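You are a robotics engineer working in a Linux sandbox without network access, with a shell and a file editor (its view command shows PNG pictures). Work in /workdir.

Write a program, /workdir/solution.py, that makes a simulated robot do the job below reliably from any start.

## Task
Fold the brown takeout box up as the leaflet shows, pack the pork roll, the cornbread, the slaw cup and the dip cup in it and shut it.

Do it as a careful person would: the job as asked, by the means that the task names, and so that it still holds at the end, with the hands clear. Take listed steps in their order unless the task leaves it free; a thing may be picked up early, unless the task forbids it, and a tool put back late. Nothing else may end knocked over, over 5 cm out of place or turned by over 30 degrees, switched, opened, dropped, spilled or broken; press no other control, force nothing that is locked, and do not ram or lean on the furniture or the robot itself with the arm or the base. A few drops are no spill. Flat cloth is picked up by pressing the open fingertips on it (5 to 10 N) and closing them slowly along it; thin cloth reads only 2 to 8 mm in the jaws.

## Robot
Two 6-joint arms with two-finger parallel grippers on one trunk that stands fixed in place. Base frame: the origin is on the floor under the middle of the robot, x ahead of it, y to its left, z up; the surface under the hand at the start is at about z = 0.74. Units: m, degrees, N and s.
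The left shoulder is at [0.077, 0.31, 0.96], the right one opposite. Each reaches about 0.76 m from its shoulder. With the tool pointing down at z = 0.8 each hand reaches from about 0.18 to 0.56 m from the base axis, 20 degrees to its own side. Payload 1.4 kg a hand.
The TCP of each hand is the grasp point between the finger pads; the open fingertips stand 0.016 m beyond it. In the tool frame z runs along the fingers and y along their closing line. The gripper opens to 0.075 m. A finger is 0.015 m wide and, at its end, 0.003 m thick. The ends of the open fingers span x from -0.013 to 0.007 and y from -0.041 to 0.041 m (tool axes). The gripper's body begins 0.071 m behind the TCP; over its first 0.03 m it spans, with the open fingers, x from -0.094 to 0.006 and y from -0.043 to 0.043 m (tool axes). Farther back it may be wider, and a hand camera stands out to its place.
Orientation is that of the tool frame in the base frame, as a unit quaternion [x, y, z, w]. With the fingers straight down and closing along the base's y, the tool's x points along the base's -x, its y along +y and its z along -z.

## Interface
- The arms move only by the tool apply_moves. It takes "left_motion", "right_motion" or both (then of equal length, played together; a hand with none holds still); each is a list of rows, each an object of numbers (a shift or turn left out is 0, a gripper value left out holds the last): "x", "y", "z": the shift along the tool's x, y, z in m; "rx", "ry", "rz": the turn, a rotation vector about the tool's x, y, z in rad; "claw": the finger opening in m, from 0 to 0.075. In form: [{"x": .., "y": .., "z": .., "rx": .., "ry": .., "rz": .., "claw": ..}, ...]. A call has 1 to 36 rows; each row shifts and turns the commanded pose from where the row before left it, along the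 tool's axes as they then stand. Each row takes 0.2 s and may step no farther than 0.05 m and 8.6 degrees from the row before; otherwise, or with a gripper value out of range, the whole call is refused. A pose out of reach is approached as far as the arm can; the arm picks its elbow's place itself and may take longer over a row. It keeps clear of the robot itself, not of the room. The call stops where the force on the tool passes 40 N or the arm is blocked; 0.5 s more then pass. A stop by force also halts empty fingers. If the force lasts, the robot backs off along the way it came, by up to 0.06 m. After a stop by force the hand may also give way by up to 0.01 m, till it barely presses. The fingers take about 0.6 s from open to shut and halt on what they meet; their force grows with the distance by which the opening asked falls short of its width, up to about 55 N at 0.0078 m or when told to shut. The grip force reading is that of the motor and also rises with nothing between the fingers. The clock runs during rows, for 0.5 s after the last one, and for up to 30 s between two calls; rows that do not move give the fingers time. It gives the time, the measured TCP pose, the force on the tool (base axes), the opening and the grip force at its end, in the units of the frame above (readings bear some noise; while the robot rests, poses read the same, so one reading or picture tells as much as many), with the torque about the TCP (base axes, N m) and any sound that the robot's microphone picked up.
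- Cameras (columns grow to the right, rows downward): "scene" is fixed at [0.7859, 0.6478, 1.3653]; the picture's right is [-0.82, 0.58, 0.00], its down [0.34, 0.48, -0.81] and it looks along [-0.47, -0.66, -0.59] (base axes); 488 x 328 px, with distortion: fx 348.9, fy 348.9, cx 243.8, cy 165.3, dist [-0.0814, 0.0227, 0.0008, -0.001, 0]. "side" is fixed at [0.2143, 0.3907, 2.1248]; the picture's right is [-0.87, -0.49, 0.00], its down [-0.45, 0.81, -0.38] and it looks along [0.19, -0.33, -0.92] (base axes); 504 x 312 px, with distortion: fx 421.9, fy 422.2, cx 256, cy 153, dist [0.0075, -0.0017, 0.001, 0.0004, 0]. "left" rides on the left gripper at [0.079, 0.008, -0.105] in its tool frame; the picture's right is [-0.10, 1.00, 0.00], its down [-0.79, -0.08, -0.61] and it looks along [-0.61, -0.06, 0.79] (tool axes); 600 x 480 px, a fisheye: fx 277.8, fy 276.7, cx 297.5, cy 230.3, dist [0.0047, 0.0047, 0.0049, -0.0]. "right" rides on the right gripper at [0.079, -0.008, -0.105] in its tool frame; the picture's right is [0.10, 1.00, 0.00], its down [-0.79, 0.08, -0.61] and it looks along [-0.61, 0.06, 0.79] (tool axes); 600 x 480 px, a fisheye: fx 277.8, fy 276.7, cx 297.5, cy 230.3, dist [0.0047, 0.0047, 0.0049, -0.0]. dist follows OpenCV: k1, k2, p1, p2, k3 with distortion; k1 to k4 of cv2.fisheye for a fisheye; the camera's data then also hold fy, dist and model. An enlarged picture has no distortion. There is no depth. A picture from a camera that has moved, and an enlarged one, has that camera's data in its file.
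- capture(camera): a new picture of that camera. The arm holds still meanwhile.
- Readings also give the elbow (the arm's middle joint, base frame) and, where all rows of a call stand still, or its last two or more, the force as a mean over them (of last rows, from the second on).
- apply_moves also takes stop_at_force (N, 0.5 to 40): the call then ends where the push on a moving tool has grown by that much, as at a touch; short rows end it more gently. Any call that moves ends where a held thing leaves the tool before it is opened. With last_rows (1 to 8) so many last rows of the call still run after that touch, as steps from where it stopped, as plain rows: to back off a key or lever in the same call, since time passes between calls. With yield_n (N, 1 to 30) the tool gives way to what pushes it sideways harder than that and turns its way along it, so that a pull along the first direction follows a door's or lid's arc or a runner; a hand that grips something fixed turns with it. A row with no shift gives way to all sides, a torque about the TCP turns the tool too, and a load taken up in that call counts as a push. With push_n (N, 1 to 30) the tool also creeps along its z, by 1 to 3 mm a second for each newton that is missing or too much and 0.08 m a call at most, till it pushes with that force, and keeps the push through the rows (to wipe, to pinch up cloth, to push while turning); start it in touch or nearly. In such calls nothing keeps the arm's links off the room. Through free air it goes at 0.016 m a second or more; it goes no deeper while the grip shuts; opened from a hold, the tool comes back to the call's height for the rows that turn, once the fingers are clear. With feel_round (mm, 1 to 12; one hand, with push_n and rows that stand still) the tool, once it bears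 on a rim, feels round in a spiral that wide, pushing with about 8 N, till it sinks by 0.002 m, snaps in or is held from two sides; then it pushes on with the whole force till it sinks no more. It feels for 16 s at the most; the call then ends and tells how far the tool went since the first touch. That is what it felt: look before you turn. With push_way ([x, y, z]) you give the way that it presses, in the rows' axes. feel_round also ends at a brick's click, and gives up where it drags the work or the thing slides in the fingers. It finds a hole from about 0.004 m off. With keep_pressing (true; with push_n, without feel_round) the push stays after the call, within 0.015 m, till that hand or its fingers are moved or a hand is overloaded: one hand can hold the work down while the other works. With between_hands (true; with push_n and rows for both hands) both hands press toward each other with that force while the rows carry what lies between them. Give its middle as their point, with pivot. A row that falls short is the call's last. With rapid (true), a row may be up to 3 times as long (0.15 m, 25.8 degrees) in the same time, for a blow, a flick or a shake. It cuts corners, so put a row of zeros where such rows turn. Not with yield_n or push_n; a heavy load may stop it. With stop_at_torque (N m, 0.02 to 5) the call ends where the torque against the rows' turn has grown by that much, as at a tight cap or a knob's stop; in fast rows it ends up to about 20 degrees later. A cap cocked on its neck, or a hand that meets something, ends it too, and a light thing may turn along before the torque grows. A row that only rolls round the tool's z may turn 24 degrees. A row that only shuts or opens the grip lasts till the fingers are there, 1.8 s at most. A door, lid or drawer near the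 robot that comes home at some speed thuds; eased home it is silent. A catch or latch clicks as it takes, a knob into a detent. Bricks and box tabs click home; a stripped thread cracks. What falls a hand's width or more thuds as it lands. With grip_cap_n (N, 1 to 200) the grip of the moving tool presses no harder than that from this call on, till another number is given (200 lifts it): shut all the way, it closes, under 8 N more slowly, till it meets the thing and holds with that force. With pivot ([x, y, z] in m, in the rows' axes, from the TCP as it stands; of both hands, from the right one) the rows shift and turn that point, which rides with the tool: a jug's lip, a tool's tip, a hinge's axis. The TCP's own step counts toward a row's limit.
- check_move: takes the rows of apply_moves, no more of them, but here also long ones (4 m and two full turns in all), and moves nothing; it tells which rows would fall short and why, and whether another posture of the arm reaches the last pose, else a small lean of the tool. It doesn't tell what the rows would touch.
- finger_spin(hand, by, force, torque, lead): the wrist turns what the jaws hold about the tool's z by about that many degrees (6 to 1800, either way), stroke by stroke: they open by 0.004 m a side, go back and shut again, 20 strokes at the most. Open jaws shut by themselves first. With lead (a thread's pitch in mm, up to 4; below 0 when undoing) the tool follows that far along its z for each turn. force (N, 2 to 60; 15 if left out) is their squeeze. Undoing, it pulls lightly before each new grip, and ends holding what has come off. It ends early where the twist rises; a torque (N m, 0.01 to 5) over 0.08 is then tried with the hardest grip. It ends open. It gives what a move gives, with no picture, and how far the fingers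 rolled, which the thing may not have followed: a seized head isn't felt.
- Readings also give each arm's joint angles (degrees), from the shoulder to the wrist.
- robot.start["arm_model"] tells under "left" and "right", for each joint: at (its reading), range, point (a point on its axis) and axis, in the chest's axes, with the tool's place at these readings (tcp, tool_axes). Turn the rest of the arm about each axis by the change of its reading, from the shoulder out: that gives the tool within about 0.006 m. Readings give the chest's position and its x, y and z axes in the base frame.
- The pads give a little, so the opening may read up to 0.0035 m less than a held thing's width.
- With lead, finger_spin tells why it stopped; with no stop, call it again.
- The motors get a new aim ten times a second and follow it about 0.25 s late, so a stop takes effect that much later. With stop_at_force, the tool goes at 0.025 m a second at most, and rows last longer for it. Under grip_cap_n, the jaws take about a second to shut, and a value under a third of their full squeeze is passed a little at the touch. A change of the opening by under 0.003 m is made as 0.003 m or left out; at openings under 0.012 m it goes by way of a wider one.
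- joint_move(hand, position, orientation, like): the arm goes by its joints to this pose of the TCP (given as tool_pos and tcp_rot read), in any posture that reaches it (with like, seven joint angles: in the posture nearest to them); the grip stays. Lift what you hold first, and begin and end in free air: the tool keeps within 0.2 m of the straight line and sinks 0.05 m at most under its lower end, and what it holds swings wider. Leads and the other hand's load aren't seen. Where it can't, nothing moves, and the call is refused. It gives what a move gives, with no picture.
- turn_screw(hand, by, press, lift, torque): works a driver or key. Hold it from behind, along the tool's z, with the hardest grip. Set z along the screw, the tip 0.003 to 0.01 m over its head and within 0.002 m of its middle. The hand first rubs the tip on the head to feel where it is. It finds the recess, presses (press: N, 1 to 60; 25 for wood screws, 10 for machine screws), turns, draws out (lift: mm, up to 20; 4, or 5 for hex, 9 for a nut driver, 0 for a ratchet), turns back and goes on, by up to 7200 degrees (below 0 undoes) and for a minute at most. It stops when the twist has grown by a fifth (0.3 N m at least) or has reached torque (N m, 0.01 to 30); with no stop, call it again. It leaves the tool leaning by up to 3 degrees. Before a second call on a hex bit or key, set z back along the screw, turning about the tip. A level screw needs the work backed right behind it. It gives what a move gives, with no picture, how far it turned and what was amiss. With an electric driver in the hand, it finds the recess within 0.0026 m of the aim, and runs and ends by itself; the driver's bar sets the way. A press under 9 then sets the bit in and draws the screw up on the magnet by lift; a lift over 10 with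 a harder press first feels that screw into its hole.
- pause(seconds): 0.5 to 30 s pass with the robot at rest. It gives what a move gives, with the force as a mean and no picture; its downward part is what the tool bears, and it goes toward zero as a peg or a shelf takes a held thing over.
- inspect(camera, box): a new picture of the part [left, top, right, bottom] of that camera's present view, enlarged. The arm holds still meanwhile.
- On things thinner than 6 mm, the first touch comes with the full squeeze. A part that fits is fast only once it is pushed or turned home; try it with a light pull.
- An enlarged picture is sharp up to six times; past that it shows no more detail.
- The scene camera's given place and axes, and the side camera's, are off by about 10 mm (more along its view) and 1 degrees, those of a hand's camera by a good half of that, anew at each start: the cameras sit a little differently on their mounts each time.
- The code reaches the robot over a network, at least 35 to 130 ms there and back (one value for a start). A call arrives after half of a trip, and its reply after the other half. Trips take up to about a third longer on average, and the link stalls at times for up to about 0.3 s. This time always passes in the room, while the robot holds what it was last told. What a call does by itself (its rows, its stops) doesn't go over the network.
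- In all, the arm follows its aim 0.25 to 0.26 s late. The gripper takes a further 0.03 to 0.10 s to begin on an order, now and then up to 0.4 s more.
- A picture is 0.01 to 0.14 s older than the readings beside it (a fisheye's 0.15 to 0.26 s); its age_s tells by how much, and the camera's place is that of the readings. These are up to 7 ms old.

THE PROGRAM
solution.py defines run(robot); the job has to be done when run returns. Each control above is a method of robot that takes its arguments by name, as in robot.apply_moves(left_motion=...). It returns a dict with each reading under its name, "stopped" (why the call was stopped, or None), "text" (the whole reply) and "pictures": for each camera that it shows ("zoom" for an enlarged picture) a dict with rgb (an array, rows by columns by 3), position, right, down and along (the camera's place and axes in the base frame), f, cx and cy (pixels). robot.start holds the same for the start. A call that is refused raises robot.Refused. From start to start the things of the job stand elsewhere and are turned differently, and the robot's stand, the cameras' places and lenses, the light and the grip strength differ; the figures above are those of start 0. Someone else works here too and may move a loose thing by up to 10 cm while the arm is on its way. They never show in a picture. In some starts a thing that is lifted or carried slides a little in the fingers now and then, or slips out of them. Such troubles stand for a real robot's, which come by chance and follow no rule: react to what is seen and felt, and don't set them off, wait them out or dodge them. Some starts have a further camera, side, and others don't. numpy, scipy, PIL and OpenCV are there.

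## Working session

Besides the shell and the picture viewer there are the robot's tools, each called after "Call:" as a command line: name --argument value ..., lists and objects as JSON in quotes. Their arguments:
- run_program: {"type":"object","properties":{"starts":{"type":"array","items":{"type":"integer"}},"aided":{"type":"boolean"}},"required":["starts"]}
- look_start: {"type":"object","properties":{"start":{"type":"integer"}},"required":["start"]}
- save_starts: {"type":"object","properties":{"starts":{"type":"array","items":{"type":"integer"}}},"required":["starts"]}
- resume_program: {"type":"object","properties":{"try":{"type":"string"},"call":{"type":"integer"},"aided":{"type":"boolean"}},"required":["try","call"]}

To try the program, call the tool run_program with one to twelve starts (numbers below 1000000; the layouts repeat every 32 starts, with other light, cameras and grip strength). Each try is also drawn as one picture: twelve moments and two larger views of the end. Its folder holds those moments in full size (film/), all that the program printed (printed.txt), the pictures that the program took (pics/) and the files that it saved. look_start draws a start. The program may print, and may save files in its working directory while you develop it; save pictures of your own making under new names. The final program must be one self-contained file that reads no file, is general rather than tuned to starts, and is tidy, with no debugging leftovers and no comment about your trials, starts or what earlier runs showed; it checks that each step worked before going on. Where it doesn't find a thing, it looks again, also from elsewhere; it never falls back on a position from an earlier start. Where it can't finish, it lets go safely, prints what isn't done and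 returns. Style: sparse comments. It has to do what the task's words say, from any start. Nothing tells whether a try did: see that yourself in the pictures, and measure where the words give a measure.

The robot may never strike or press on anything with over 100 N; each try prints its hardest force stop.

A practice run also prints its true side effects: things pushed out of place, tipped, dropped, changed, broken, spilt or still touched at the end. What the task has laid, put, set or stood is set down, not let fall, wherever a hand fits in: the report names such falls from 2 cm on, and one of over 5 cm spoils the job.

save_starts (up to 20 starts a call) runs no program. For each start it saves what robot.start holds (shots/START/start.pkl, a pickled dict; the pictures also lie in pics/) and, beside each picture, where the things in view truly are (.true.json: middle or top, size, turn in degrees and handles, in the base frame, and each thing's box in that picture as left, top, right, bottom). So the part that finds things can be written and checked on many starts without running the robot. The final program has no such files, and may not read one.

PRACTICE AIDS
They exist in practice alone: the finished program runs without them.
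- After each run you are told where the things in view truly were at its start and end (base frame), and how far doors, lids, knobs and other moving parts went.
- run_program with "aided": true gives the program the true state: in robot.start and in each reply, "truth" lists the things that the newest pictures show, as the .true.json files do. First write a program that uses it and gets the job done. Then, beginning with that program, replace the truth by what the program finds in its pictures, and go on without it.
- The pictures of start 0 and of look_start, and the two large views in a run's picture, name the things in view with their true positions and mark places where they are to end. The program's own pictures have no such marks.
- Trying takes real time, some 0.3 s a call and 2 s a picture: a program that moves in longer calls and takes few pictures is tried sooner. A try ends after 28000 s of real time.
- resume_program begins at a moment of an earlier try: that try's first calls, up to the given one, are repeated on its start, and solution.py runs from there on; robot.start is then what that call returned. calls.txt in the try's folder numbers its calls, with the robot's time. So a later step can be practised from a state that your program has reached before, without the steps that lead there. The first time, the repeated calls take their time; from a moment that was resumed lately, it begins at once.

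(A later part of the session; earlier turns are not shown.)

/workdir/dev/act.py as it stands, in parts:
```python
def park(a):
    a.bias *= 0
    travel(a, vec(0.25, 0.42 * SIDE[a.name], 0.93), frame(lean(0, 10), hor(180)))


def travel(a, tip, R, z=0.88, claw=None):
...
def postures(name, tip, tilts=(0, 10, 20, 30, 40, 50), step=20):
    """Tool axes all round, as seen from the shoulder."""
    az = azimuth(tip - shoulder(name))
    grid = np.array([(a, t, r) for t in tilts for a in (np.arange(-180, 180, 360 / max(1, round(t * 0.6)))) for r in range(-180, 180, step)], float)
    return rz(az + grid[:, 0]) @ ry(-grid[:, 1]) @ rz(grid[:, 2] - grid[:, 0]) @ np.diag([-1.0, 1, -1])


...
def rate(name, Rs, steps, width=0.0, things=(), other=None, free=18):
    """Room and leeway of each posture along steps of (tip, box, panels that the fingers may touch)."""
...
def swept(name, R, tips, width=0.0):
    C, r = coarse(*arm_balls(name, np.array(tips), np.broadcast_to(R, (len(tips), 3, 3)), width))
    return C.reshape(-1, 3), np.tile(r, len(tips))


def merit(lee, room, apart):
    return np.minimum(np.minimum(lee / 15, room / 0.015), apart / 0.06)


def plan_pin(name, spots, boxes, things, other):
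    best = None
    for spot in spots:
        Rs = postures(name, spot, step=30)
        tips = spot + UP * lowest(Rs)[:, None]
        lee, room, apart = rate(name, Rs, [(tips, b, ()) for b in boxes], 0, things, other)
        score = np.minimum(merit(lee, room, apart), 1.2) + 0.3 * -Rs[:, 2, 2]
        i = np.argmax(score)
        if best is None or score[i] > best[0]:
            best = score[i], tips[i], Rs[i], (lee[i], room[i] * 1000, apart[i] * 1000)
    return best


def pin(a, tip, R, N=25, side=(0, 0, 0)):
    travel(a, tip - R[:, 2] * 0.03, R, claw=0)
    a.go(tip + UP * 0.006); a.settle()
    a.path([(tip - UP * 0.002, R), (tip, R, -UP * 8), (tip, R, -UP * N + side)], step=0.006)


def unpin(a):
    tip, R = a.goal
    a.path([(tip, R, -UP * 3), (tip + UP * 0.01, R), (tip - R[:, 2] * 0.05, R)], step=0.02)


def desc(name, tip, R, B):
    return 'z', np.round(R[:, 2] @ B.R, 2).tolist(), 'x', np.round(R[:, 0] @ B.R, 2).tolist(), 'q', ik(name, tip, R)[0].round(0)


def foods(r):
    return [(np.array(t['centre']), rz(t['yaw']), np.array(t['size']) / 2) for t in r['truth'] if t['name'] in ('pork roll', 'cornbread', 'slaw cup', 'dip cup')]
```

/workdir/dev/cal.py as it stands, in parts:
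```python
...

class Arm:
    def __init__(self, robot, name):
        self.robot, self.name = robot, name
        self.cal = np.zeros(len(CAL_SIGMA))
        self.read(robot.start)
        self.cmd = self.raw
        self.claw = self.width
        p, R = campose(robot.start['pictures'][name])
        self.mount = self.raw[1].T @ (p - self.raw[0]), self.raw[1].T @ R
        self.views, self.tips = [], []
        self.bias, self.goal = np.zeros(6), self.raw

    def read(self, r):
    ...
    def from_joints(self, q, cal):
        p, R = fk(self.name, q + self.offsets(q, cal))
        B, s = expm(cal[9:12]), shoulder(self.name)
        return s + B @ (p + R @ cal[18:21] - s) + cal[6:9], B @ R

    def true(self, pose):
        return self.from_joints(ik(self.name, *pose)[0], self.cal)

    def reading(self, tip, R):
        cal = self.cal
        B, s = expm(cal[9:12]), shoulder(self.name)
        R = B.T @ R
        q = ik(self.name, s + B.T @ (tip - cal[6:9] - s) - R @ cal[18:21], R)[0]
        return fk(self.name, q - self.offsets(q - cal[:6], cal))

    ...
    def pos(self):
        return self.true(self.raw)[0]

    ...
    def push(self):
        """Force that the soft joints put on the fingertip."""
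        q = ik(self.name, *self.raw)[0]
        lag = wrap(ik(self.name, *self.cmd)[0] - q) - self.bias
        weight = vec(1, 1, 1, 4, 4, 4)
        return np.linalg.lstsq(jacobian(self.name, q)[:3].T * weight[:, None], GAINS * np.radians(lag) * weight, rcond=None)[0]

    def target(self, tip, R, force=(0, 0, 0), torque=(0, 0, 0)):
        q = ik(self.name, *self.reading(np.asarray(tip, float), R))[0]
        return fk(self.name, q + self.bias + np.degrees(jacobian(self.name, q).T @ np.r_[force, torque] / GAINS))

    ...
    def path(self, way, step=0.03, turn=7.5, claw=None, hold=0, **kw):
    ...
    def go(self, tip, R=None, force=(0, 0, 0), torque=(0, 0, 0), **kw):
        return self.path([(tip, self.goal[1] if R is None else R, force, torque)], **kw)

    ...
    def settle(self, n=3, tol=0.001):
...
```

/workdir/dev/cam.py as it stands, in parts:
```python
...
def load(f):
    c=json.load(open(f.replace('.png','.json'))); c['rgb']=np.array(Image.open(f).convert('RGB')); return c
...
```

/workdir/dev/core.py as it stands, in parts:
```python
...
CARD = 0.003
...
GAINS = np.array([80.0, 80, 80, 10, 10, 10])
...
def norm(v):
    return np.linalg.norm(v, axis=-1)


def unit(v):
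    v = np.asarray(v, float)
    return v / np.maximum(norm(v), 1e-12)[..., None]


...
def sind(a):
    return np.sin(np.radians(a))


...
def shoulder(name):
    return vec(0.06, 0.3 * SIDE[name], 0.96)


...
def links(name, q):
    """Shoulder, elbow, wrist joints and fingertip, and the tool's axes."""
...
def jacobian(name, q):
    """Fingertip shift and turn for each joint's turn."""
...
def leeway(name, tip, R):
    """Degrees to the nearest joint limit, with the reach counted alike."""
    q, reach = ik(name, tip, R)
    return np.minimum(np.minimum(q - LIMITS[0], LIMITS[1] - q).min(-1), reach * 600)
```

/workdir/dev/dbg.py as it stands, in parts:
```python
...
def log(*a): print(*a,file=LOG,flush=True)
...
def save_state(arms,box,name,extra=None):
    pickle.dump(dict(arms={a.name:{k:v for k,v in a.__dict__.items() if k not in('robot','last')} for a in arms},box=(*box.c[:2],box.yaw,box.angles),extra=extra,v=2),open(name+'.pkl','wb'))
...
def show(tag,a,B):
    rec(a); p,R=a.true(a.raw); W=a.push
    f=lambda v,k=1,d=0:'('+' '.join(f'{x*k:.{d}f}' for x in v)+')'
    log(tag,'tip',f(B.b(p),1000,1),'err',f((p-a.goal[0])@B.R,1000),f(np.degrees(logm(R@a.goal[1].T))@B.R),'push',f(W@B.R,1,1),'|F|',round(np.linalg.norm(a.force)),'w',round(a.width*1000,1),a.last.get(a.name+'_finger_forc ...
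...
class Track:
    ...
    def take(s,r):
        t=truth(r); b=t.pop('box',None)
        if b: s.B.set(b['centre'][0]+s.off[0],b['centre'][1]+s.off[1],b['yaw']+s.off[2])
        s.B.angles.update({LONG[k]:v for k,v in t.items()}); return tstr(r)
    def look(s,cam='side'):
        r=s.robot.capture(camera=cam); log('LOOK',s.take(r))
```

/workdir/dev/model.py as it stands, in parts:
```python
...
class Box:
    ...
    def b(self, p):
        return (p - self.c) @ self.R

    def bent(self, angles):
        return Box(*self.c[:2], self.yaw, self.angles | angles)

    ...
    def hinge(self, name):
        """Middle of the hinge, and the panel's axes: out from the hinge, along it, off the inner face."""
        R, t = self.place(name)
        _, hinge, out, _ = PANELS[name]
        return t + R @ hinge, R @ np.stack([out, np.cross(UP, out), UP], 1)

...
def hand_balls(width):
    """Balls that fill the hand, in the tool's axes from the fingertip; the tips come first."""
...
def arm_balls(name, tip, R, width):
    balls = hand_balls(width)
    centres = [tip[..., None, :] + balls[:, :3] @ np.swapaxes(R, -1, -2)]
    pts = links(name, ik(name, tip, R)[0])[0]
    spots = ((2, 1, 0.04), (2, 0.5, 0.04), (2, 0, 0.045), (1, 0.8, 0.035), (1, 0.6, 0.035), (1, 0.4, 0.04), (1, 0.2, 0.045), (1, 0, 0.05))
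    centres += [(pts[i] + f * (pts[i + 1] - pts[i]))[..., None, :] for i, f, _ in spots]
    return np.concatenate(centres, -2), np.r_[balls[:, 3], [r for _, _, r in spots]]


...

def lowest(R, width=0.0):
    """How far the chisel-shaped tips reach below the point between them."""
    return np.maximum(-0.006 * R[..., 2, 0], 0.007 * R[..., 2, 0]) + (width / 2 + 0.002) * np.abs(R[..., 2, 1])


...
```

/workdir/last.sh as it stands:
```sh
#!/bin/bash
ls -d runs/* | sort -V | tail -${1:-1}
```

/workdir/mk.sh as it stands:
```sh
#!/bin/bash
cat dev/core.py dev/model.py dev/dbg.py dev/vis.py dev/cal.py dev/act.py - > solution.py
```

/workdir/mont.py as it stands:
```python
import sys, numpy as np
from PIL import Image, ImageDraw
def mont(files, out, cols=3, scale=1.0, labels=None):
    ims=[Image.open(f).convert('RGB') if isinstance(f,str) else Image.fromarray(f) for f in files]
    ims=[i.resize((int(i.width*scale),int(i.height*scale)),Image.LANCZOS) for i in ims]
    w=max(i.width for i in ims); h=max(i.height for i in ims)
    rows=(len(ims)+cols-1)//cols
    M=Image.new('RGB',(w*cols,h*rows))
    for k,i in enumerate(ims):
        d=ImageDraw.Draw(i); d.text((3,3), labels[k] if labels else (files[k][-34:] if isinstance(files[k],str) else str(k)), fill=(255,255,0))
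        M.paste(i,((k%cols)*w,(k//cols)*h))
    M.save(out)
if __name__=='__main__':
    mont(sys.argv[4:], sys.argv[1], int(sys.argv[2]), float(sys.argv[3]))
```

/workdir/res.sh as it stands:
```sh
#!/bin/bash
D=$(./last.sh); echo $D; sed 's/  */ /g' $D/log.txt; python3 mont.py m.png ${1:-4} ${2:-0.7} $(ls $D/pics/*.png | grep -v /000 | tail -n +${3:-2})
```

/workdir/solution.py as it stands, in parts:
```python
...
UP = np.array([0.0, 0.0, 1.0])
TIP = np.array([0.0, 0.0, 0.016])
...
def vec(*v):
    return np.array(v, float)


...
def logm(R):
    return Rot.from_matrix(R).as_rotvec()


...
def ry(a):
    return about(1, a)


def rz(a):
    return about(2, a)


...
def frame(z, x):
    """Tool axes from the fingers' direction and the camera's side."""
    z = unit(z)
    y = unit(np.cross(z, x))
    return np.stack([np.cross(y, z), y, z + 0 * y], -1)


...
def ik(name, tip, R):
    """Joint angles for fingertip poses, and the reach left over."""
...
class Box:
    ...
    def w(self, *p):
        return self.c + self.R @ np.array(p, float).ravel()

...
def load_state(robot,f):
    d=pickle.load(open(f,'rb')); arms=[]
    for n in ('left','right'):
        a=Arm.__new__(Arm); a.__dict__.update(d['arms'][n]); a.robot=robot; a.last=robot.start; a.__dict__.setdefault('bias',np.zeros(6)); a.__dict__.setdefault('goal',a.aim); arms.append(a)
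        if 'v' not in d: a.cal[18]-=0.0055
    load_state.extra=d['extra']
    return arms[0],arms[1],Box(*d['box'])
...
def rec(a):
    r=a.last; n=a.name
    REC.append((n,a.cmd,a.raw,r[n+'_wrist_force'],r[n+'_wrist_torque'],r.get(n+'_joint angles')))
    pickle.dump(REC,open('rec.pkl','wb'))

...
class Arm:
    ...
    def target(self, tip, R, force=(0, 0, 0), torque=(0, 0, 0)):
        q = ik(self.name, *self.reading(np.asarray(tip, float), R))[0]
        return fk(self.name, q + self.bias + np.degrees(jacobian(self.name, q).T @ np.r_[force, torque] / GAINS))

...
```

```bash
cd /workdir && D=$(./last.sh); cat $D/log.txt | cut -c1-900; cat $D/printed.txt | tail -5
```

```text
dict_keys(['stopped', 'text', 'right hand would fall short', 'pictures'])
right hand would fall short: row 12, 13, 14, 15, 16, 17, 18, 19, 20, 21, 22, 23, 24, 25, 26, 27, 28, 29, 30, 31, 32, 33, 34 (row 12: the arm would meet the other arm; short by 0.009 m and 0.0 degrees; no clear posture reaches the last pose from here; it does with the tool turned by [-3.0, -14.0, 5.0] degrees about the base axes)
right hand would fall short: row 17, 18, 19, 20, 21, 22, 23, 24, 25, 26, 27, 28, 29, 30, 31, 32, 33, 34 (row 17: the arm would meet the other arm; short by 0.008 m and 0.0 degrees; no clear posture reaches the last pose from here)
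```

```bash
cd /workdir && cat > t.py <<'E'
import pickle,re
exec(open('dev/core.py').read()); exec(open('dev/model.py').read())
out=pickle.load(open('runs/029_start17/guard.pkl','rb'))
def part(k): return 'tip' if k<24 else 'fing' if k<56 else 'rail' if k<68 else ['mot','mot2','cam','stalk','stalk','stalk','w3','w25','w2','fa','fa','fa','fa','el'][k-68]
res=[]
for raw,cmd,way,text in out:
    A,ra=arm_balls('left',*raw,0)
    m=re.search(r'\(row (\d+): ([^;]*); short by ([\d.]+)',text)
    def gap(k):
        C,r=arm_balls('right',*way[k],0.075); D=norm(C[:,None]-A)-r[:,None]-ra; i,j=np.unravel_index(D.argmin(),D.shape); return round(D.min()*1000),part(i),part(j)
    if m:
        k=int(m[1])-1
        if 'other arm' in m[2] and k>4: res.append((gap(k-1)[0],gap(k),m[3]))
    else: res.append((-999,min(gap(k) for k in range(4,34)),'free'))
for r in sorted(res,key=lambda r:r[1]): print(r,end='; ')
E
python3 t.py
```

```text
(-40, (-42, 'cam', 'mot'), '0.006'); (-999, (-35, 'cam', 'rail'), 'free'); (-999, (-33, 'cam', 'fing'), 'free'); (-999, (-31, 'cam', 'rail'), 'free'); (-32, (-31, 'cam', 'rail'), '0.007'); (-19, (-23, 'mot', 'rail'), '0.007'); (-18, (-23, 'mot2', 'rail'), '0.009'); (-17, (-23, 'mot2', 'rail'), '0.004'); (-999, (-23, 'rail', 'fing'), 'free'); (-15, (-22, 'w3', 'rail'), '0.007'); (-16, (-21, 'w3', 'rail'), '0.005'); (-21, (-20, 'cam', 'mot'), '0.005'); (-999, (-20, 'rail', 'fing'), 'free'); (-17, (-19, 'rail', 'rail'), '0.008'); (-16, (-19, 'rail', 'rail'), '0.003'); (-999, (-19, 'rail', 'rail'), 'free'); (-999, (-18, 'fing', 'rail'), 'free'); (-19, (-18, 'rail', 'fing'), '0.003'); (-16, (-18, 'rail', 'fing'), '0.009'); (-999, (-17, 'fing', 'fing'), 'free'); (-999, (-17, 'fing', 'fing'), 'free'); (-12, (-17, 'mot2', 'rail'), '0.009'); (-21, (-16, 'rail',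 'fing'), '0.007'); (-999, (-16, 'rail', 'fing'), 'free'); (-999, (-14, 'cam', 'rail'), 'free'); (-999, (-14, 'fing', 'fing'), 'free'); (-10, (-14, 'w3', 'rail'), '0.006'); (-11, (-13, 'fing', 'fing'), '0.009'); (-999, (-13, 'fing', 'fing'), 'free'); (-999, (-12, 'fing', 'fing'), 'free'); (-9, (-11, 'mot2', 'rail'), '0.006'); (-5, (-11, 'w3', 'rail'), '0.008'); (-999, (-10, 'cam', 'rail'), 'free'); (-6, (-10, 'rail', 'fing'), '0.004'); (-999, (-9, 'cam', 'rail'), 'free'); (-7, (-9, 'fing', 'tip'), '0.006'); (-999, (-7, 'cam', 'rail'), 'free'); (-999, (-5, 'fing', 'tip'), 'free'); (1, (-5, 'rail', 'fing'), '0.005'); (0, (-5, 'w3', 'rail'), '0.009'); (2, (-4, 'fing', 'tip'), '0.004'); (-999, (-4, 'fing', 'tip'), 'free'); (-999, (-4, 'fing', 'tip'), 'free'); (2, (-4, 'w3', 'rail'), '0.004'); (-999, (-3, 'tip', 'tip'), 'free'); (1, (-3, 'w3', 'rail'), '0.006'); (-999, (-2, 'fing', 'tip'), 'free'); (-999, (-2, 'tip', 'tip'), 'free'); (-999, (-1, 'fing', 'tip'), 'free'); (-999, (-1, 'fing', 'tip'), 'free'); (-999, (-1, 'tip', 'tip'), 'free'); (-2, (-1, 'w3', 'rail'), '0.004'); (-999, (2, 'fing', 'rail'), 'free'); (-999, (2, 'rail', 'fing'), 'free'); (9, (3, 'fing', 'fing'), '0.004'); (6, (3, 'fing', 'fing'), '0.006'); (-999, (5, 'rail', 'fing'), 'free'); (14, (7, 'fing', 'tip'), '0.003'); (-999, (11, 'tip', 'tip'), 'free'); (-999, (19, 'cam', 'rail'), 'free'); (-999, (23, 'fing', 'fing'), 'free'); (-999, (27, 'tip', 'tip'), 'free'); (33, (27, 'w3', 'rail'), '0.004'); (36, (30, 'w3', 'rail'), '0.004'); (-999, (31, 'fing', 'fing'), 'free'); (39, (34, 'w3', 'rail'), '0.009'); (53, (48, 'w3', 'rail'), '0.005'); 
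```

```bash
cd /workdir && cat > t.py <<'E'
exec(open('runs/028_start17/solution.py').read())
class Rb: start={}
L,R,B=load_state(Rb,'/workdir/runs/025_start17/cal.pkl')
def off(a,tip,Q,F,M=(0,0,0)):
    p0,R0=a.target(tip,Q); p,R1=a.target(tip,Q,F,M)
    return 'tcp',round(norm(p-R1@TIP-p0+R0@TIP)*1000),'deg',round(np.degrees(norm(logm(R1@R0.T)))),(ik(a.name,p,R1)[0]-ik(a.name,p0,R0)[0]).round(0)
Q=B.R@frame(vec(-0.18,0.62,-0.77),vec(0.94,-0.13,-0.32))
for N in (15,20,25): print(N,off(L,B.w(-0.04,-0.06,0.006),Q,-UP*N+B.R[:,0]*3))
for s,flip,c in ((1,1,0),(-1,-1,0),(-1,-1,0.03)):
  for N in (26,22,18):
    M=B.R@rz(90-90*s); Q=M@ry(-34)@frame(-UP,vec(0,flip,0)); d=M@ry(-34)@vec(0.035,0,0); F=M@vec(-3,0,-N)
    print(s,N,off(R,B.w(s*0.085+c,0,0.003)+d,Q,F,np.cross(-d,F)+M@vec(0,-0.28,0)))
for run in ('020_start9','021_start9','022_start9','023_start9'):
    try: rec=pickle.load(open(f'runs/{run}/rec.pkl','rb'))
    except: continue
    print(run,sorted([(round(norm(c[0]-r[0])*1000),round(np.degrees(norm(logm(c[1]@r[1].T))))) for n,c,r,*_ in rec])[-3:])
E
python3 t.py; sed -n 42,50p runs/028_start17/calls.txt
```

```text
15 ('tcp', 141, 'deg', 23, array([-1.,  7.,  4., 12.,  4.,  2.]))
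20 ('tcp', 180, 'deg', 29, array([-1.,  9.,  5., 15.,  6.,  3.]))
25 ('tcp', 219, 'deg', 36, array([-1., 11.,  7., 18.,  8.,  3.]))
1 26 ('tcp', 102, 'deg', 20, array([ -0.,   5.,   1., -23.,   0.,  -5.]))
1 22 ('tcp', 89, 'deg', 17, array([ -0.,   4.,   0., -20.,   0.,  -4.]))
1 18 ('tcp', 75, 'deg', 15, array([ -0.,   3.,   0., -17.,  -0.,  -4.]))
-1 26 ('tcp', 156, 'deg', 27, array([ 0.,  8.,  5., 13.,  9.,  4.]))
-1 22 ('tcp', 136, 'deg', 24, array([ 0.,  7.,  4., 11.,  8.,  3.]))
-1 18 ('tcp', 114, 'deg', 20, array([0., 6., 4., 9., 7., 3.]))
-1 26 ('tcp', 146, 'deg', 26, array([ 0.,  8.,  5., 12., 10.,  4.]))
-1 22 ('tcp', 127, 'deg', 23, array([ 0.,  6.,  4., 11.,  8.,  4.]))
-1 18 ('tcp', 107, 'deg', 19, array([0., 5., 4., 9., 7., 3.]))
020_start9 [(57, 9), (66, 8), (91, 14)]
021_start9 [(97, 18), (109, 22), (122, 25)]
022_start9 [(79, 12), (88, 12), (89, 16)]
023_start9 [(75, 9), (77, 11), (81, 12)]
42 75.8 s capture
43 85.1 s apply_moves
44 85.9 s apply_moves
45 86.7 s apply_moves
46 87.5 s apply_moves
47 88.3 s apply_moves
48 96.6 s apply_moves
49 100.8 s apply_moves
50 101.6 s apply_moves
```

```bash
cd /workdir
python3 - <<'E'
s=open('/workdir/dev/model.py').read()
s=s.replace("spots = ((2, 1, 0.04),","spots = ((2, 1, 0.055),")
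s=s.replace('''def lowest(R, width=0.0):
    """How far the chisel-shaped tips reach below the point between them."""
    return np.maximum(-0.006 * R[..., 2, 0], 0.007 * R[..., 2, 0]) + (width / 2 + 0.002) * np.abs(R[..., 2, 1])
''','''def jut(R, way, width=0.0):
    """How far the chisel-shaped tips stand out that way from the point between them."""
    d = way @ R
    return np.maximum(0.006 * d[..., 0], -0.007 * d[..., 0]) + (width / 2 + 0.002) * np.abs(d[..., 1])


def lowest(R, width=0.0):
    return jut(R, -UP, width)
''')
open('/workdir/dev/model.py','w').write(s)
s=open('/workdir/dev/act.py').read()
s=s.replace("apart / 0.06","apart / 0.04")
s=s.replace('''def plan_pin(''','''def give(name, tip, R):
    """How far the tool's aim must sink for each newton of downward push."""
    pts, R = links(name, ik(name, tip, R)[0])
    out = unit((pts[3] - shoulder(name)) * [1, 1, 0])
    arms = [((tip - p) * out).sum(-1) for p in pts[:3]] + [((tip - pts[3]) * np.cross(UP, out)).sum(-1)]
    return sum(a ** 2 / k for a, k in zip(arms, GAINS[1:5]))


def plan_pin(''')
s=s.replace("score = np.minimum(merit(lee, room, apart), 1.2) + 0.3 * -Rs[:, 2, 2]","score = np.minimum(merit(lee, room, apart), 1) - 50 * give(name, tips, Rs)")
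s=s.replace('''    a.path([(tip - UP * 0.002, R), (tip, R, -UP * 8), (tip, R, -UP * N + side)], step=0.006)''','''    N = next(n for n in np.arange(N, 3, -0.5) if norm(a.target(tip, R, -UP * n + side)[0] - a.target(tip, R)[0]) < 0.09)
    log('pin force', N)
    a.go(tip - UP * 0.002, step=0.004)
    a.path([(tip, R, -UP * 4), (tip, R, -UP * N + side)], step=0.02)''')
open('/workdir/dev/act.py','w').write(s)
E
cat > dev/x1.py <<'E'
def overhang(Rs,n):
    tips=hand_balls(0)[:16]
    P=tips[:,:3]@np.swapaxes(Rs,1,2); h=P[...,2]-P[...,2].min(1,keepdims=True); f=P@n+tips[:,3]
    low=np.where(h<0.002,f,-1).max(1); return np.degrees(np.arctan2(f-low[:,None],h+0.002)).max(1)
def wall_plan(B,name,along,things):
    O,M=B.bent({name:0}).hinge(name); O=O+B.R[:,1]*along
    arc=[(0,0.053),(12,0.053),(25,0.053),(40,0.053),(55,0.051),(75,0.046),(95,0.042),(115,0.042),(135,0.042)]
    def at(th,r): return O+M@ry(-th)@vec(r,0,-0.003*min(1,th/60))
    Rs=postures('right',O,step=15)
    steps=[(at(th,r)+UP*0.004,B.bent({name:th}),(name,)) for th,r in arc[::2]]
    lee,room,apart=rate('right',Rs,steps,0,things)
    over=overhang(Rs,-M[:,0])
    score=np.minimum(merit(lee,room,apart),1)-over/40+0.2*-Rs[:,2,2]
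    i=np.argmax(score); log('wall',name,score[i],lee[i],room[i],'over',over[i],*desc('right',at(0,0.055),Rs[i],B))
    R=Rs[i]
    other=swept('right',R,[s[0] for s in steps])
    p=plan_pin('left',[B.w(x,y,CARD) for x in (-0.04,0,0.04) for y in (-0.07,-0.03)],[s[1] for s in steps[::2]],things,other)
    log('pin',p[0],B.b(p[1])*1000,np.round(p[3]),*desc('left',*p[1:3],B))
    return O,M,arc,at,R,p
E
(cat dev/x1.py; cat <<'E'
def run(robot):
    L,R,B=load_state(robot,'/workdir/runs/025_start17/cal.pkl')
    T=Track(robot,B,[B.c[0]-0.412,B.c[1]+0.213,B.yaw-175]); r=robot.capture(camera='side'); things=foods(r)
    for name in ('near','far'):
        O,M,arc,at,Q,p=wall_plan(B,name,0.0,things)
        pin(L,*p[1:3],25,M[:,0]*3); show('pin',L,B)
        d=UP*(lowest(Q)-0.0015)+M[:,0]*jut(Q,-M[:,0])
        start=at(0,0.057)+d
        travel(R,start+UP*0.03,Q,claw=0); R.go(start+UP*0.006); R.settle(); show('over',R,B)
        R.go(start-UP*0.002,step=0.004); R.go(start,force=-UP*3,step=0.01); show('down',R,B)
        R.go(at(0,0.053)+d,force=-UP*3-M[:,0]*8,step=0.02,hold=1); show('edge',R,B)
        for th,r in arc[1:]:
            ft=np.interp(th,(0,15,45,90,135),(0,1.4,2.5,4.5,6.5))*0.053/r; fr=np.interp(th,(0,40,75),(6,5,0))
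            R.go(at(th,r)+d,force=M@ry(-th)@vec(-fr,0,ft),step=0.015); show(str(th),R,B)
        robot.capture(camera='scene'); show('pin',L,B)
        R.path([(at(100,0.05)+d,Q),(at(70,0.075)+d,Q),(at(70,0.12)+d,Q)]); show('off',R,B)
        unpin(L); park(R); T.look('side')
    park(L); T.look('scene')
    save_state([L,R],B,'s',T.off)
E
) | ./mk.sh
```

```text
(no output)
```

Call:
resume_program --try "025_start17" --call 41 --aided true

```text
start 17: the program ran to its end; ended at 156 s after 57 calls; force stops 0; side effects: none; picture: runs/030_start17/film.png
truly, at the start (base frame, m): brown takeout box middle [0.412, -0.213, 0.741], turned 175.0 degrees; pork roll middle [0.495, 0.037, 0.759], turned -2.0 degrees; brown takeout box inside top [0.412, -0.215, 0.743], turned 175.0 degrees; cornbread middle [0.349, 0.072, 0.757], turned 54.0 degrees; slaw cup middle [0.577, 0.185, 0.76], turned -172.0 degrees; dip cup middle [0.459, 0.211, 0.756], turned 15.0 degrees; brown takeout box right side middle [0.285, -0.203, 0.741], turned to 0.0 degrees (shut 90.0, open 0.0); brown takeout box right front ear middle [0.294, -0.086, 0.741], turned to -0.0 degrees (shut 90.0, open 0.0); brown takeout box front wall middle [0.422, -0.095, 0.741], turned to -0.0 degrees (shut 90.0, open 0.0); brown takeout box wall top middle [0.424, -0.066, 0.741], turned to -0.0 degrees (shut 90.0, open 0.0); brown takeout box right back ear middle [0.275, -0.32, 0.741], turned to 0.0 degrees (shut 90.0, open 0.0); brown takeout box inner wall middle [0.426, -0.036, 0.741], turned to -0.0 degrees (shut 90.0, open 0.0); brown takeout box back wall middle [0.403, -0.331, 0.741], turned to -0.0 degrees (shut 90.0, open 0.0); brown takeout box left side middle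 [0.54, -0.223, 0.741], turned to 0.0 degrees (shut 90.0, open 0.0); brown takeout box left front ear middle [0.549, -0.106, 0.741], turned to -0.0 degrees (shut 90.0, open 0.0); brown takeout box right lid wing middle [0.276, -0.438, 0.741], turned to 0.0 degrees (shut 90.0, open 0.0)
truly, at the end (base frame, m): brown takeout box middle [0.412, -0.214, 0.741], turned 176.0 degrees; pork roll middle [0.495, 0.037, 0.759], turned -2.0 degrees; brown takeout box inside top [0.412, -0.216, 0.743], turned 176.0 degrees; cornbread middle [0.349, 0.072, 0.757], turned 54.0 degrees; slaw cup middle [0.577, 0.185, 0.76], turned -172.0 degrees; dip cup middle [0.459, 0.211, 0.756], turned 15.0 degrees; brown takeout box right front ear middle [0.294, -0.087, 0.742], turned to 0.0 degrees (shut 90.0, open 0.0); brown takeout box left side middle [0.54, -0.224, 0.742], turned to 0.0 degrees (shut 90.0, open 0.0); brown takeout box front wall middle [0.421, -0.096, 0.742], turned to 0.0 degrees (shut 90.0, open 0.0); brown takeout box right side middle [0.284, -0.204, 0.742], turned to 0.0 degrees (shut 90.0, open 0.0); brown takeout box wall top middle [0.424, -0.066, 0.742], turned to -0.0 degrees (shut 90.0, open 0.0); brown takeout box inner wall middle [0.426, -0.037, 0.742], turned to -0.0 degrees (shut 90.0, open 0.0); brown takeout box left back ear middle [0.531, -0.341, 0.742], turned to 0.1 degrees (shut 90.0, open 0.0); brown takeout box left front ear middle [0.549, -0.106, 0.742], turned to 0.1 degrees (shut 90.0, open 0.0); leaflet middle [0.758, -0.222, 0.873], turned -95.0 degrees; brown takeout box back wall middle [0.403, -0.332, 0.742], turned to 0.0 degrees (shut 90.0, open 0.0)
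truly, parts that move: brown takeout box right side turns from 90 (shut) to 0 (open) degrees: 0 at the start, 0 to 0 on the way, 0 at the end; brown takeout box right front ear turns from 90 (shut) to 0 (open) degrees: -0 at the start, -0 to -0 on the way, 0 at the end; brown takeout box front wall turns from 90 (shut) to 0 (open) degrees: -0 at the start, -0 to -0 on the way, 0 at the end; brown takeout box wall top turns from 90 (shut) to 0 (open) degrees: -0 at the start, -0 to -0 on the way, -0 at the end; brown takeout box right back ear turns from 90 (shut) to 0 (open) degrees: 0 at the start, 0 to 0 on the way, 0 at the end; brown takeout box inner wall turns from 90 (shut) to 0 (open) degrees: -0 at the start, -0 to -0 on the way, -0 at the end; brown takeout box back wall turns from 90 (shut) to 0 (open) degrees: -0 at the start, -0 to -0 on the way, 0 at the end; brown takeout box left side turns from 90 (shut) to 0 (open) degrees: 0 at the start, 0 to 0 on the way, 0 at the end
```

```bash
cd /workdir && ./res.sh 3 1 | cut -c1-200 | head -60; tail -1 $(./last.sh)/calls.txt
```

```text
runs/030_start17
wall near 1.1969615506024416 31.766270802361134 0.03263943447102291 over 0.0 z [-0.14, 0.1, -0.98] x [-0.16, 0.98, 0.12] q [ 43. 20. 144. 15. -10. -52.]
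pin 0.6832307184372916 [ -0. -70. 5.2] [18. 25. 46.] z [0.01, 0.64, -0.77] x [0.96, -0.22, -0.17] q [-39. 71. 53. 31. -32. -26.]
pin force 10.0
pin tip (5.0 -69.9 1.3) err (5 0 -4) (-0 -1 -0) push (2.6 -0.6 -9.2) |F| 11 w 0.0 43.9 [412 -214 741 175 t0] 
over tip (161.0 -0.6 7.6) err (-1 -1 1) (-0 0 0) push (-0.0 0.3 -0.3) |F| 2 w 0.0 44.8 [412 -214 741 175 t0] 
down tip (161.2 -1.0 1.3) err (-0 -1 0) (-0 -0 0) push (-0.1 0.2 -3.3) |F| 4 w 0.0 44.1 [412 -214 741 175 t0] 
edge tip (154.0 -5.9 1.1) err (-4 -6 -0) (-1 1 0) push (-7.4 0.5 -2.3) |F| 10 w 0.0 43.8 [412 -214 741 176 t0] 
12 tip (132.2 -11.6 15.2) err (-24 -12 4) (-1 6 0) push (-0.3 -0.8 3.9) |F| 2 w 0.0 44.7 [413 -214 741 176 t0] 
25 tip (122.8 -16.3 26.6) err (-30 -16 4) (-2 7 1) push (1.1 -0.6 4.6) |F| 1 w 0.0 44.6 [413 -214 741 176 t0] 
40 tip (116.9 -14.4 36.8) err (-30 -14 3) (-2 7 1) push (1.3 -1.0 4.3) |F| 2 w 0.0 44.7 [413 -214 741 176 t0] 
55 tip (112.3 -10.9 42.8) err (-24 -11 1) (-1 6 1) push (1.5 -1.3 4.4) |F| 2 w 0.0 44.8 [413 -214 741 176 t0] 
75 tip (90.0 -10.7 53.1) err (-29 -11 8) (-1 7 1) push (1.0 -0.4 2.0) |F| 4 w 0.0 44.2 [413 -214 741 176 t0] 
95 tip (67.5 -14.8 54.1) err (-36 -15 11) (-2 8 1) push (-0.2 -0.0 0.4) |F| 3 w 0.0 44.6 [413 -214 741 176 t0] 
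115 tip (52.2 -15.9 49.2) err (-37 -16 9) (-2 9 1) push (-0.2 -0.3 0.0) |F| 5 w 0.0 44.8 [413 -214 741 176 t0] 
135 tip (45.0 -15.8 36.6) err (-32 -16 4) (-3 7 1) push (-0.3 -0.2 -0.7) |F| 2 w 0.0 44.4 [413 -214 741 176 t0] 
pin tip (5.0 -69.9 1.3) err (5 0 -4) (-0 -1 -0) push (2.6 -0.6 -9.2) |F| 11 w 0.0 43.9 [412 -214 741 175 t0] 
off tip (148.4 3.2 107.7) err (-0 3 -5) (1 -0 1) push (1.6 -1.9 5.1) |F| 3 w 0.0 44.5 [413 -214 741 176 t0] 
LOOK [412 -214 741 176 t0] 
wall far 1.0339406285521537 18.329575205481554 0.03175186696785981 over 6.520836882011518 z [-0.05, -0.17, -0.98] x [0.23, -0.96, 0.15] q [ 0. 68. 52. 56. 9. 81.]
pin 0.7641706806057674 [ 40. -70. 5.1] [19. 35. 42.] z [-0.34, -0.06, -0.94] x [0.72, 0.63, -0.3] q [-55. 65. 55. 50. 17. -90.]
pin force 16.5
pin tip (42.5 -73.4 0.7) err (2 -3 -4) (-0 -0 -0) push (-2.8 -0.3 -15.5) |F| 18 w 0.0 43.2 [412 -214 741 176 t0] 
NOTE right right hand out of reach, approached as far as the arm can: row 15 (row 15: joint 4 at its end (1 is at the shoulder); short by 0.011 m and 3.0 degrees)
over tip (-158.7 -0.4 5.2) err (3 -0 -2) (-0 -1 -0) push (-1.3 -0.1 -0.3) |F| 4 w 0.0 44.8 [412 -214 741 176 t0] 
down tip (-165.5 -1.3 3.9) err (-4 -1 3) (-0 0 -0) push (-0.5 -0.1 -3.9) |F| 6 w 0.0 44.1 [412 -214 741 176 t0] 
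edge tip (-154.8 -2.9 20.4) err (3 -3 19) (-1 -1 1) push (6.4 -1.3 -8.7) |F| 9 w 0.0 44.7 [412 -214 741 176 t0] 
12 tip (-118.8 -2.2 5.7) err (38 -2 -6) (-0 -9 2) push (0.4 0.0 -1.2) |F| 5 w 0.0 45.0 [412 -214 741 176 t0] 
25 tip (-118.5 -2.7 10.1) err (35 -3 -12) (-0 -8 2) push (1.1 0.8 0.5) |F| 8 w 0.0 44.6 [412 -214 741 176 t0] 
40 tip (-97.6 -1.1 10.8) err (49 -1 -23) (0 -11 2) push (-0.8 1.4 2.4) |F| 3 w 0.0 44.7 [412 -214 741 176 t0] 
55 tip (-98.1 -1.6 24.8) err (38 -2 -17) (0 -9 2) push (-0.8 1.0 1.9) |F| 6 w 0.0 44.7 [412 -214 741 176 t0] 
75 tip (-85.1 -1.3 33.8) err (35 -1 -11) (-0 -8 2) push (-0.7 0.5 2.0) |F| 8 w 0.0 44.3 [412 -214 741 176 t0] 
95 tip (-56.0 -0.7 27.1) err (48 -1 -16) (0 -11 2) push (-0.5 0.8 1.5) |F| 5 w 0.0 44.8 [412 -214 741 176 t0] 
115 tip (-32.1 2.2 16.9) err (58 2 -24) (1 -13 2) push (-0.7 1.1 1.5) |F| 5 w 0.0 44.3 [412 -214 741 176 t0] 
135 tip (-21.8 5.0 5.8) err (56 5 -27) (2 -13 2) push (-0.6 0.7 -0.0) |F| 8 w 0.0 44.7 [412 -214 741 176 t0] 
pin tip (42.5 -73.4 0.7) err (2 -3 -4) (-0 -0 -0) push (-2.8 -0.3 -15.5) |F| 18 w 0.0 43.2 [412 -214 741 176 t0] 
off tip (-142.4 -0.4 112.7) err (6 -0 -0) (0 -1 0) push (-0.1 0.1 0.2) |F| 4 w 0.0 44.4 [412 -214 741 176 t0] 
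NOTE right right hand out of reach, approached as far as the arm can: row 1 (row 1: joint 4 at its end (1 is at the shoulder); short by 0.01 m and 0.0 degrees)
LOOK [412 -214 741 176 t0] 
NOTE left left hand out of reach, approached as far as the arm can: row 3 (row 3: the arm would meet the other arm; short by 0.019 m and 0.0 degrees)
LOOK [412 -214 741 176 t0] 
98 156.2 s capture
```

```bash
cd /workdir && python3 - <<'E'
s=open('/workdir/dev/cal.py').read()
s=s.replace("class Arm:\n","class Arm:\n    point = np.zeros(3)\n\n")
s=s.replace("""        return self.from_joints(ik(self.name, *pose)[0], self.cal)
""","""        p, R = self.from_joints(ik(self.name, *pose)[0], self.cal)
        return p + R @ self.point, R
""")
s=s.replace("""        R = B.T @ R
        q = ik(self.name, s + B.T @ (tip""","""        tip, R = tip - R @ self.point, B.T @ R
        q = ik(self.name, s + B.T @ (tip""")
s=s.replace("""        return np.linalg.lstsq(jacobian(self.name, q)[:3].T * weight""","""        J = jacobian(self.name, q)
        J = J[:3].T + np.cross(J[3:].T, self.raw[1] @ self.point)
        return np.linalg.lstsq(J * weight""")
s=s.replace("np.r_[force, torque] / GAINS","np.r_[force, torque + np.cross(R @ self.point, force)] / GAINS")
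open('/workdir/dev/cal.py','w').write(s)
E
(cat dev/x1.py; cat <<'E'
def run(robot):
    L,R,B=load_state(robot,'/workdir/runs/025_start17/cal.pkl')
    T=Track(robot,B,[B.c[0]-0.412,B.c[1]+0.213,B.yaw-175]); r=robot.capture(camera='side'); things=foods(r)
    Q=B.R@frame(vec(-0.2,0.3,-0.93),vec(-0.7,-0.7,0)); tip=B.w(0.0,-0.075,0.003)+UP*lowest(Q); log(leeway('left',tip,Q),ik('left',tip,Q))
    Q=B.R@frame(vec(0.01,0.64,-0.77),vec(0.96,-0.22,-0.17)); tip=B.w(0.0,-0.075,0.003)+UP*lowest(Q)
    pin(L,tip,Q,25,B.R[:,0]*3)
    for w,tilt in ((0,10),(0,35),(0.06,10),(0.06,30)):
        O,M=B.bent({'near':0}).hinge('near'); O=O+M[:,1]*0.04-UP*0.0015
        Q=M@ry(tilt)@frame(-UP,vec(0,1,0)); s=np.sign(Q[:,1]@M[:,0]); R.point=vec(0,s*w/2 if w else -s*0.002,0)
        start=O+M@vec(0.058,0,0.002*sind(tilt)+0.0)
        log('variant',w,tilt,leeway('right',start,Q))
        travel(R,start+UP*0.03,Q,claw=w,z=0.8 if R.pos[2]<0.85 else 0.88); R.go(start+UP*0.006); R.settle()
        R.go(start-UP*0.002,step=0.004); R.go(start,force=-UP*3,step=0.01); show('down',R,B)
        e=start-M[:,0]*0.005
        R.go(e,force=-UP*3-M[:,0]*7,step=0.02,hold=1); show('edge',R,B)
        for h in (0,2,4,6,8,10,13):
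            R.go(e+UP*h/1000,force=-M[:,0]*6+UP*h*0.1,step=0.002); show(f'h{h}',R,B)
            if B.b(R.pos)[0]<0.14: break
        if w and tilt>20: robot.inspect(camera='right',box=[200,150,400,310])
        R.go(e+UP*0.03+M[:,0]*0.02); T.take(R.last)
E
) | ./mk.sh
```

```text
(no output)
```

Call:
resume_program --try "025_start17" --call 41 --aided true

```text
start 17: the program ran to its end; ended at 147 s after 61 calls; force stops 0; side effects: takeout is still touched; picture: runs/031_start17/film.png
truly, at the start (base frame, m): brown takeout box middle [0.412, -0.213, 0.741], turned 175.0 degrees; pork roll middle [0.495, 0.037, 0.759], turned -2.0 degrees; brown takeout box inside top [0.412, -0.215, 0.743], turned 175.0 degrees; cornbread middle [0.349, 0.072, 0.757], turned 54.0 degrees; slaw cup middle [0.577, 0.185, 0.76], turned -172.0 degrees; dip cup middle [0.459, 0.211, 0.756], turned 15.0 degrees; brown takeout box right side middle [0.285, -0.203, 0.741], turned to 0.0 degrees (shut 90.0, open 0.0); brown takeout box right front ear middle [0.294, -0.086, 0.741], turned to -0.0 degrees (shut 90.0, open 0.0); brown takeout box front wall middle [0.422, -0.095, 0.741], turned to -0.0 degrees (shut 90.0, open 0.0); brown takeout box wall top middle [0.424, -0.066, 0.741], turned to -0.0 degrees (shut 90.0, open 0.0); brown takeout box right back ear middle [0.275, -0.32, 0.741], turned to 0.0 degrees (shut 90.0, open 0.0); brown takeout box inner wall middle [0.426, -0.036, 0.741], turned to -0.0 degrees (shut 90.0, open 0.0); brown takeout box back wall middle [0.403, -0.331, 0.741], turned to -0.0 degrees (shut 90.0, open 0.0); brown takeout box left side middle [0.54, -0.223, 0.741], turned to 0.0 degrees (shut 90.0, open 0.0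); brown takeout box left front ear middle [0.549, -0.106, 0.741], turned to -0.0 degrees (shut 90.0, open 0.0); brown takeout box right lid wing middle [0.276, -0.438, 0.741], turned to 0.0 degrees (shut 90.0, open 0.0)
truly, at the end (base frame, m): brown takeout box middle [0.418, -0.213, 0.741], turned 179.0 degrees; pork roll middle [0.495, 0.037, 0.759], turned -2.0 degrees; brown takeout box inside top [0.418, -0.214, 0.743], turned 179.0 degrees; cornbread middle [0.349, 0.072, 0.757], turned 54.0 degrees; slaw cup middle [0.577, 0.185, 0.76], turned -172.0 degrees; dip cup middle [0.459, 0.211, 0.756], turned 15.0 degrees; brown takeout box front wall middle [0.42, -0.094, 0.742], turned to 0.5 degrees (shut 90.0, open 0.0); brown takeout box wall top middle [0.42, -0.065, 0.742], turned to -0.0 degrees (shut 90.0, open 0.0); brown takeout box right side middle [0.29, -0.211, 0.741], turned to 0.0 degrees (shut 90.0, open 0.0); brown takeout box inner wall middle [0.421, -0.035, 0.742], turned to -0.0 degrees (shut 90.0, open 0.0); brown takeout box right back ear middle [0.288, -0.328, 0.742], turned to 0.0 degrees (shut 90.0, open 0.0); brown takeout box right front ear middle [0.292, -0.093, 0.742], turned to 0.0 degrees (shut 90.0, open 0.0); brown takeout box left front ear middle [0.548, -0.097, 0.742], turned to 0.5 degrees (shut 90.0, open 0.0); brown takeout box left side middle [0.546, -0.215, 0.742], turned to 0.0 degrees (shut 90.0, open 0.0); brown takeout box back wall middle [0.416, -0.331, 0.742], turned to 0.0 degrees (shut 90.0, open 0.0); brown takeout box right lid wing middle [0.296, -0.446, 0.742], turned to 0.0 degrees (shut 90.0, open 0.0)
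truly, parts that move: brown takeout box right side turns from 90 (shut) to 0 (open) degrees: 0 at the start, 0 to 7.1 on the way, 0 at the end; brown takeout box right front ear turns from 90 (shut) to 0 (open) degrees: -0 at the start, -0 to -0 on the way, 0 at the end; brown takeout box front wall turns from 90 (shut) to 0 (open) degrees: -0 at the start, -0 to 0.5 on the way, 0.5 at the end; brown takeout box wall top turns from 90 (shut) to 0 (open) degrees: -0 at the start, -0 to -0 on the way, -0 at the end; brown takeout box right back ear turns from 90 (shut) to 0 (open) degrees: 0 at the start, 0 to 0 on the way, 0 at the end; brown takeout box inner wall turns from 90 (shut) to 0 (open) degrees: -0 at the start, -0 to -0 on the way, -0 at the end; brown takeout box back wall turns from 90 (shut) to 0 (open) degrees: -0 at the start, -0.7 to -0 on the way, 0 at the end; brown takeout box left side turns from 90 (shut) to 0 (open) degrees: 0 at the start, 0 to 0 on the way, 0 at the end
```

```bash
cd /workdir && ./res.sh 3 1 | cut -c1-200 | sed 's/\[4.*t0\]//' | head -60; tail -1 $(./last.sh)/calls.txt
```

```text
runs/031_start17
32.33763513659467 (array([-54. , 60.4, 67.9, 30.7, -2.4, 85.7]), np.float64(0.056446168613264625))
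pin force 10.0
variant 0 10 19.89086538238311
down tip (159.0 39.2 0.8) err (-1 -1 0) (-0 -0 0) push (-0.3 0.3 -4.0) |F| 4 w 0.0 44.1  
edge tip (149.2 36.9 0.7) err (-5 -3 0) (-1 2 0) push (-5.7 -0.2 -0.6) |F| 9 w 0.0 43.8  
h0 tip (148.7 38.1 1.0) err (-6 -2 1) (-0 2 0) push (-4.6 -0.5 2.1) |F| 7 w 0.0 44.6  
h2 tip (148.5 38.2 1.1) err (-6 -2 -1) (-0 1 0) push (-3.7 -1.2 6.1) |F| 6 w 0.0 44.6  
h4 tip (148.5 38.0 2.6) err (-6 -2 -2) (-0 1 0) push (-3.5 -1.4 6.9) |F| 6 w 0.0 44.4  rs=2
h6 tip (147.8 38.3 5.0) err (-7 -2 -1) (-0 1 0) push (-3.7 -1.3 6.5) |F| 7 w 0.0 44.5  rs=4
h8 tip (118.0 26.3 18.4) err (-37 -14 10) (-2 8 0) push (-0.2 -0.5 3.8) |F| 1 w 0.0 44.2  
variant 0 35 1.2497503445799794
NOTE right right hand out of reach, approached as far as the arm can: row 1 (row 1: the arm would meet the robot's body; short by 0.013 m and 0.0 degrees)
NOTE right right hand out of reach, approached as far as the arm can: row 1 (row 1: the arm would meet the robot's body; short by 0.024 m and 2.0 degrees)
NOTE right right hand out of reach, approached as far as the arm can: row 1 (row 1: the arm would meet the robot's body; short by 0.026 m and 3.0 degrees)
NOTE right right hand out of reach, approached as far as the arm can: row 1 (row 1: the arm would meet the robot's body; short by 0.015 m and 2.0 degrees)
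NOTE right right hand out of reach, approached as far as the arm can: row 1 (row 1: the arm would meet the robot's body; short by 0.003 m and 0.0 degrees)
NOTE right right hand out of reach, approached as far as the arm can: row 1 (row 1: the arm would meet the robot's body; short by 0.009 m and 1.0 degrees)
down tip (153.4 34.4 26.3) err (-6 -6 25) (-1 1 0) push (-1.5 -0.1 -2.0) |F| 4 w 0.0 44.0  
NOTE right right hand out of reach, approached as far as the arm can: row 1 (row 1: the arm would meet the robot's body; short by 0.011 m and 3.0 degrees)
edge tip (153.3 34.4 26.3) err (-1 -6 25) (-1 1 0) push (-1.5 -0.1 -2.0) |F| 4 w 0.0 45.2  
h0 tip (153.3 34.4 26.3) err (-1 -6 25) (-1 1 0) push (-80.0 25.1 -102.6) |F| 5 w 0.0 44.5  
h2 tip (153.3 35.6 26.2) err (-1 -4 23) (-1 1 0) push (-72.9 23.1 -93.0) |F| 4 w 0.0 45.0  
h4 tip (155.2 37.4 27.2) err (1 -3 22) (-1 0 0) push (-74.6 24.2 -95.6) |F| 3 w 0.0 44.2  
h6 tip (155.5 37.8 28.9) err (1 -2 22) (-1 1 0) push (-74.5 24.0 -94.8) |F| 2 w 0.0 44.4  
h8 tip (156.7 39.4 29.1) err (2 -1 20) (-1 0 0) push (-71.3 23.3 -90.5) |F| 2 w 0.0 44.2  
h10 tip (156.4 39.9 31.8) err (2 -0 21) (-1 0 0) push (-72.3 23.5 -91.3) |F| 2 w 0.0 44.2  
h13 tip (157.0 40.5 34.7) err (2 1 21) (-1 0 0) push (-73.6 23.7 -92.3) |F| 2 w 0.0 44.1  
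NOTE right right hand out of reach, approached as far as the arm can: row 1 (row 1: the arm would meet the robot's body; short by 0.012 m and 2.0 degrees)
variant 0.06 10 19.452781739339656
down tip (157.9 38.6 0.7) err (-2 -1 0) (-1 0 -0) push (0.1 0.3 -3.1) |F| 5 w 60.2 0.1  
edge tip (149.0 38.2 0.6) err (-6 -2 0) (-1 2 0) push (-6.2 -0.0 -1.3) |F| 9 w 60.8 2.2  
h0 tip (148.7 39.1 0.9) err (-6 -1 1) (-1 2 0) push (-5.0 -0.2 1.8) |F| 7 w 60.8 2.2  
h2 tip (148.6 39.2 0.8) err (-6 -1 -2) (-0 2 0) push (-4.5 -0.8 5.1) |F| 6 w 60.8 2.4  
h4 tip (147.6 40.3 1.9) err (-7 0 -2) (-0 2 0) push (-4.1 -1.3 7.2) |F| 8 w 60.8 2.8  rs=2
h6 tip (147.7 40.2 3.5) err (-7 0 -3) (-0 2 0) push (-4.2 -1.4 7.7) |F| 6 w 60.5 2.3  rs=4
h8 tip (147.3 40.4 6.1) err (-7 0 -2) (-0 2 0) push (-4.2 -1.3 6.9) |F| 6 w 60.5 2.6  rs=6
h10 tip (146.9 40.3 8.0) err (-8 0 -2) (-0 2 0) push (-4.1 -1.3 7.6) |F| 6 w 60.5 2.1  bw=-1 rs=7
h13 tip (111.7 27.0 22.2) err (-43 -13 9) (-2 9 0) push (-0.4 0.2 3.4) |F| 3 w 60.2 0.1  
variant 0.06 30 2.729735782050909
down tip (161.6 40.7 1.7) err (2 1 1) (1 0 0) push (-2.5 1.2 -9.2) |F| 10 w 60.2 0.0  
edge tip (118.8 22.4 19.3) err (-36 -18 18) (-3 9 -0) push (-3.0 0.9 -4.0) |F| 2 w 60.2 0.0  
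h0 tip (116.3 24.2 21.2) err (-38 -16 20) (-3 9 -0) push (-1.2 0.4 -1.5) |F| 3 w 60.2 0.1  
102 147.0 s apply_moves
```

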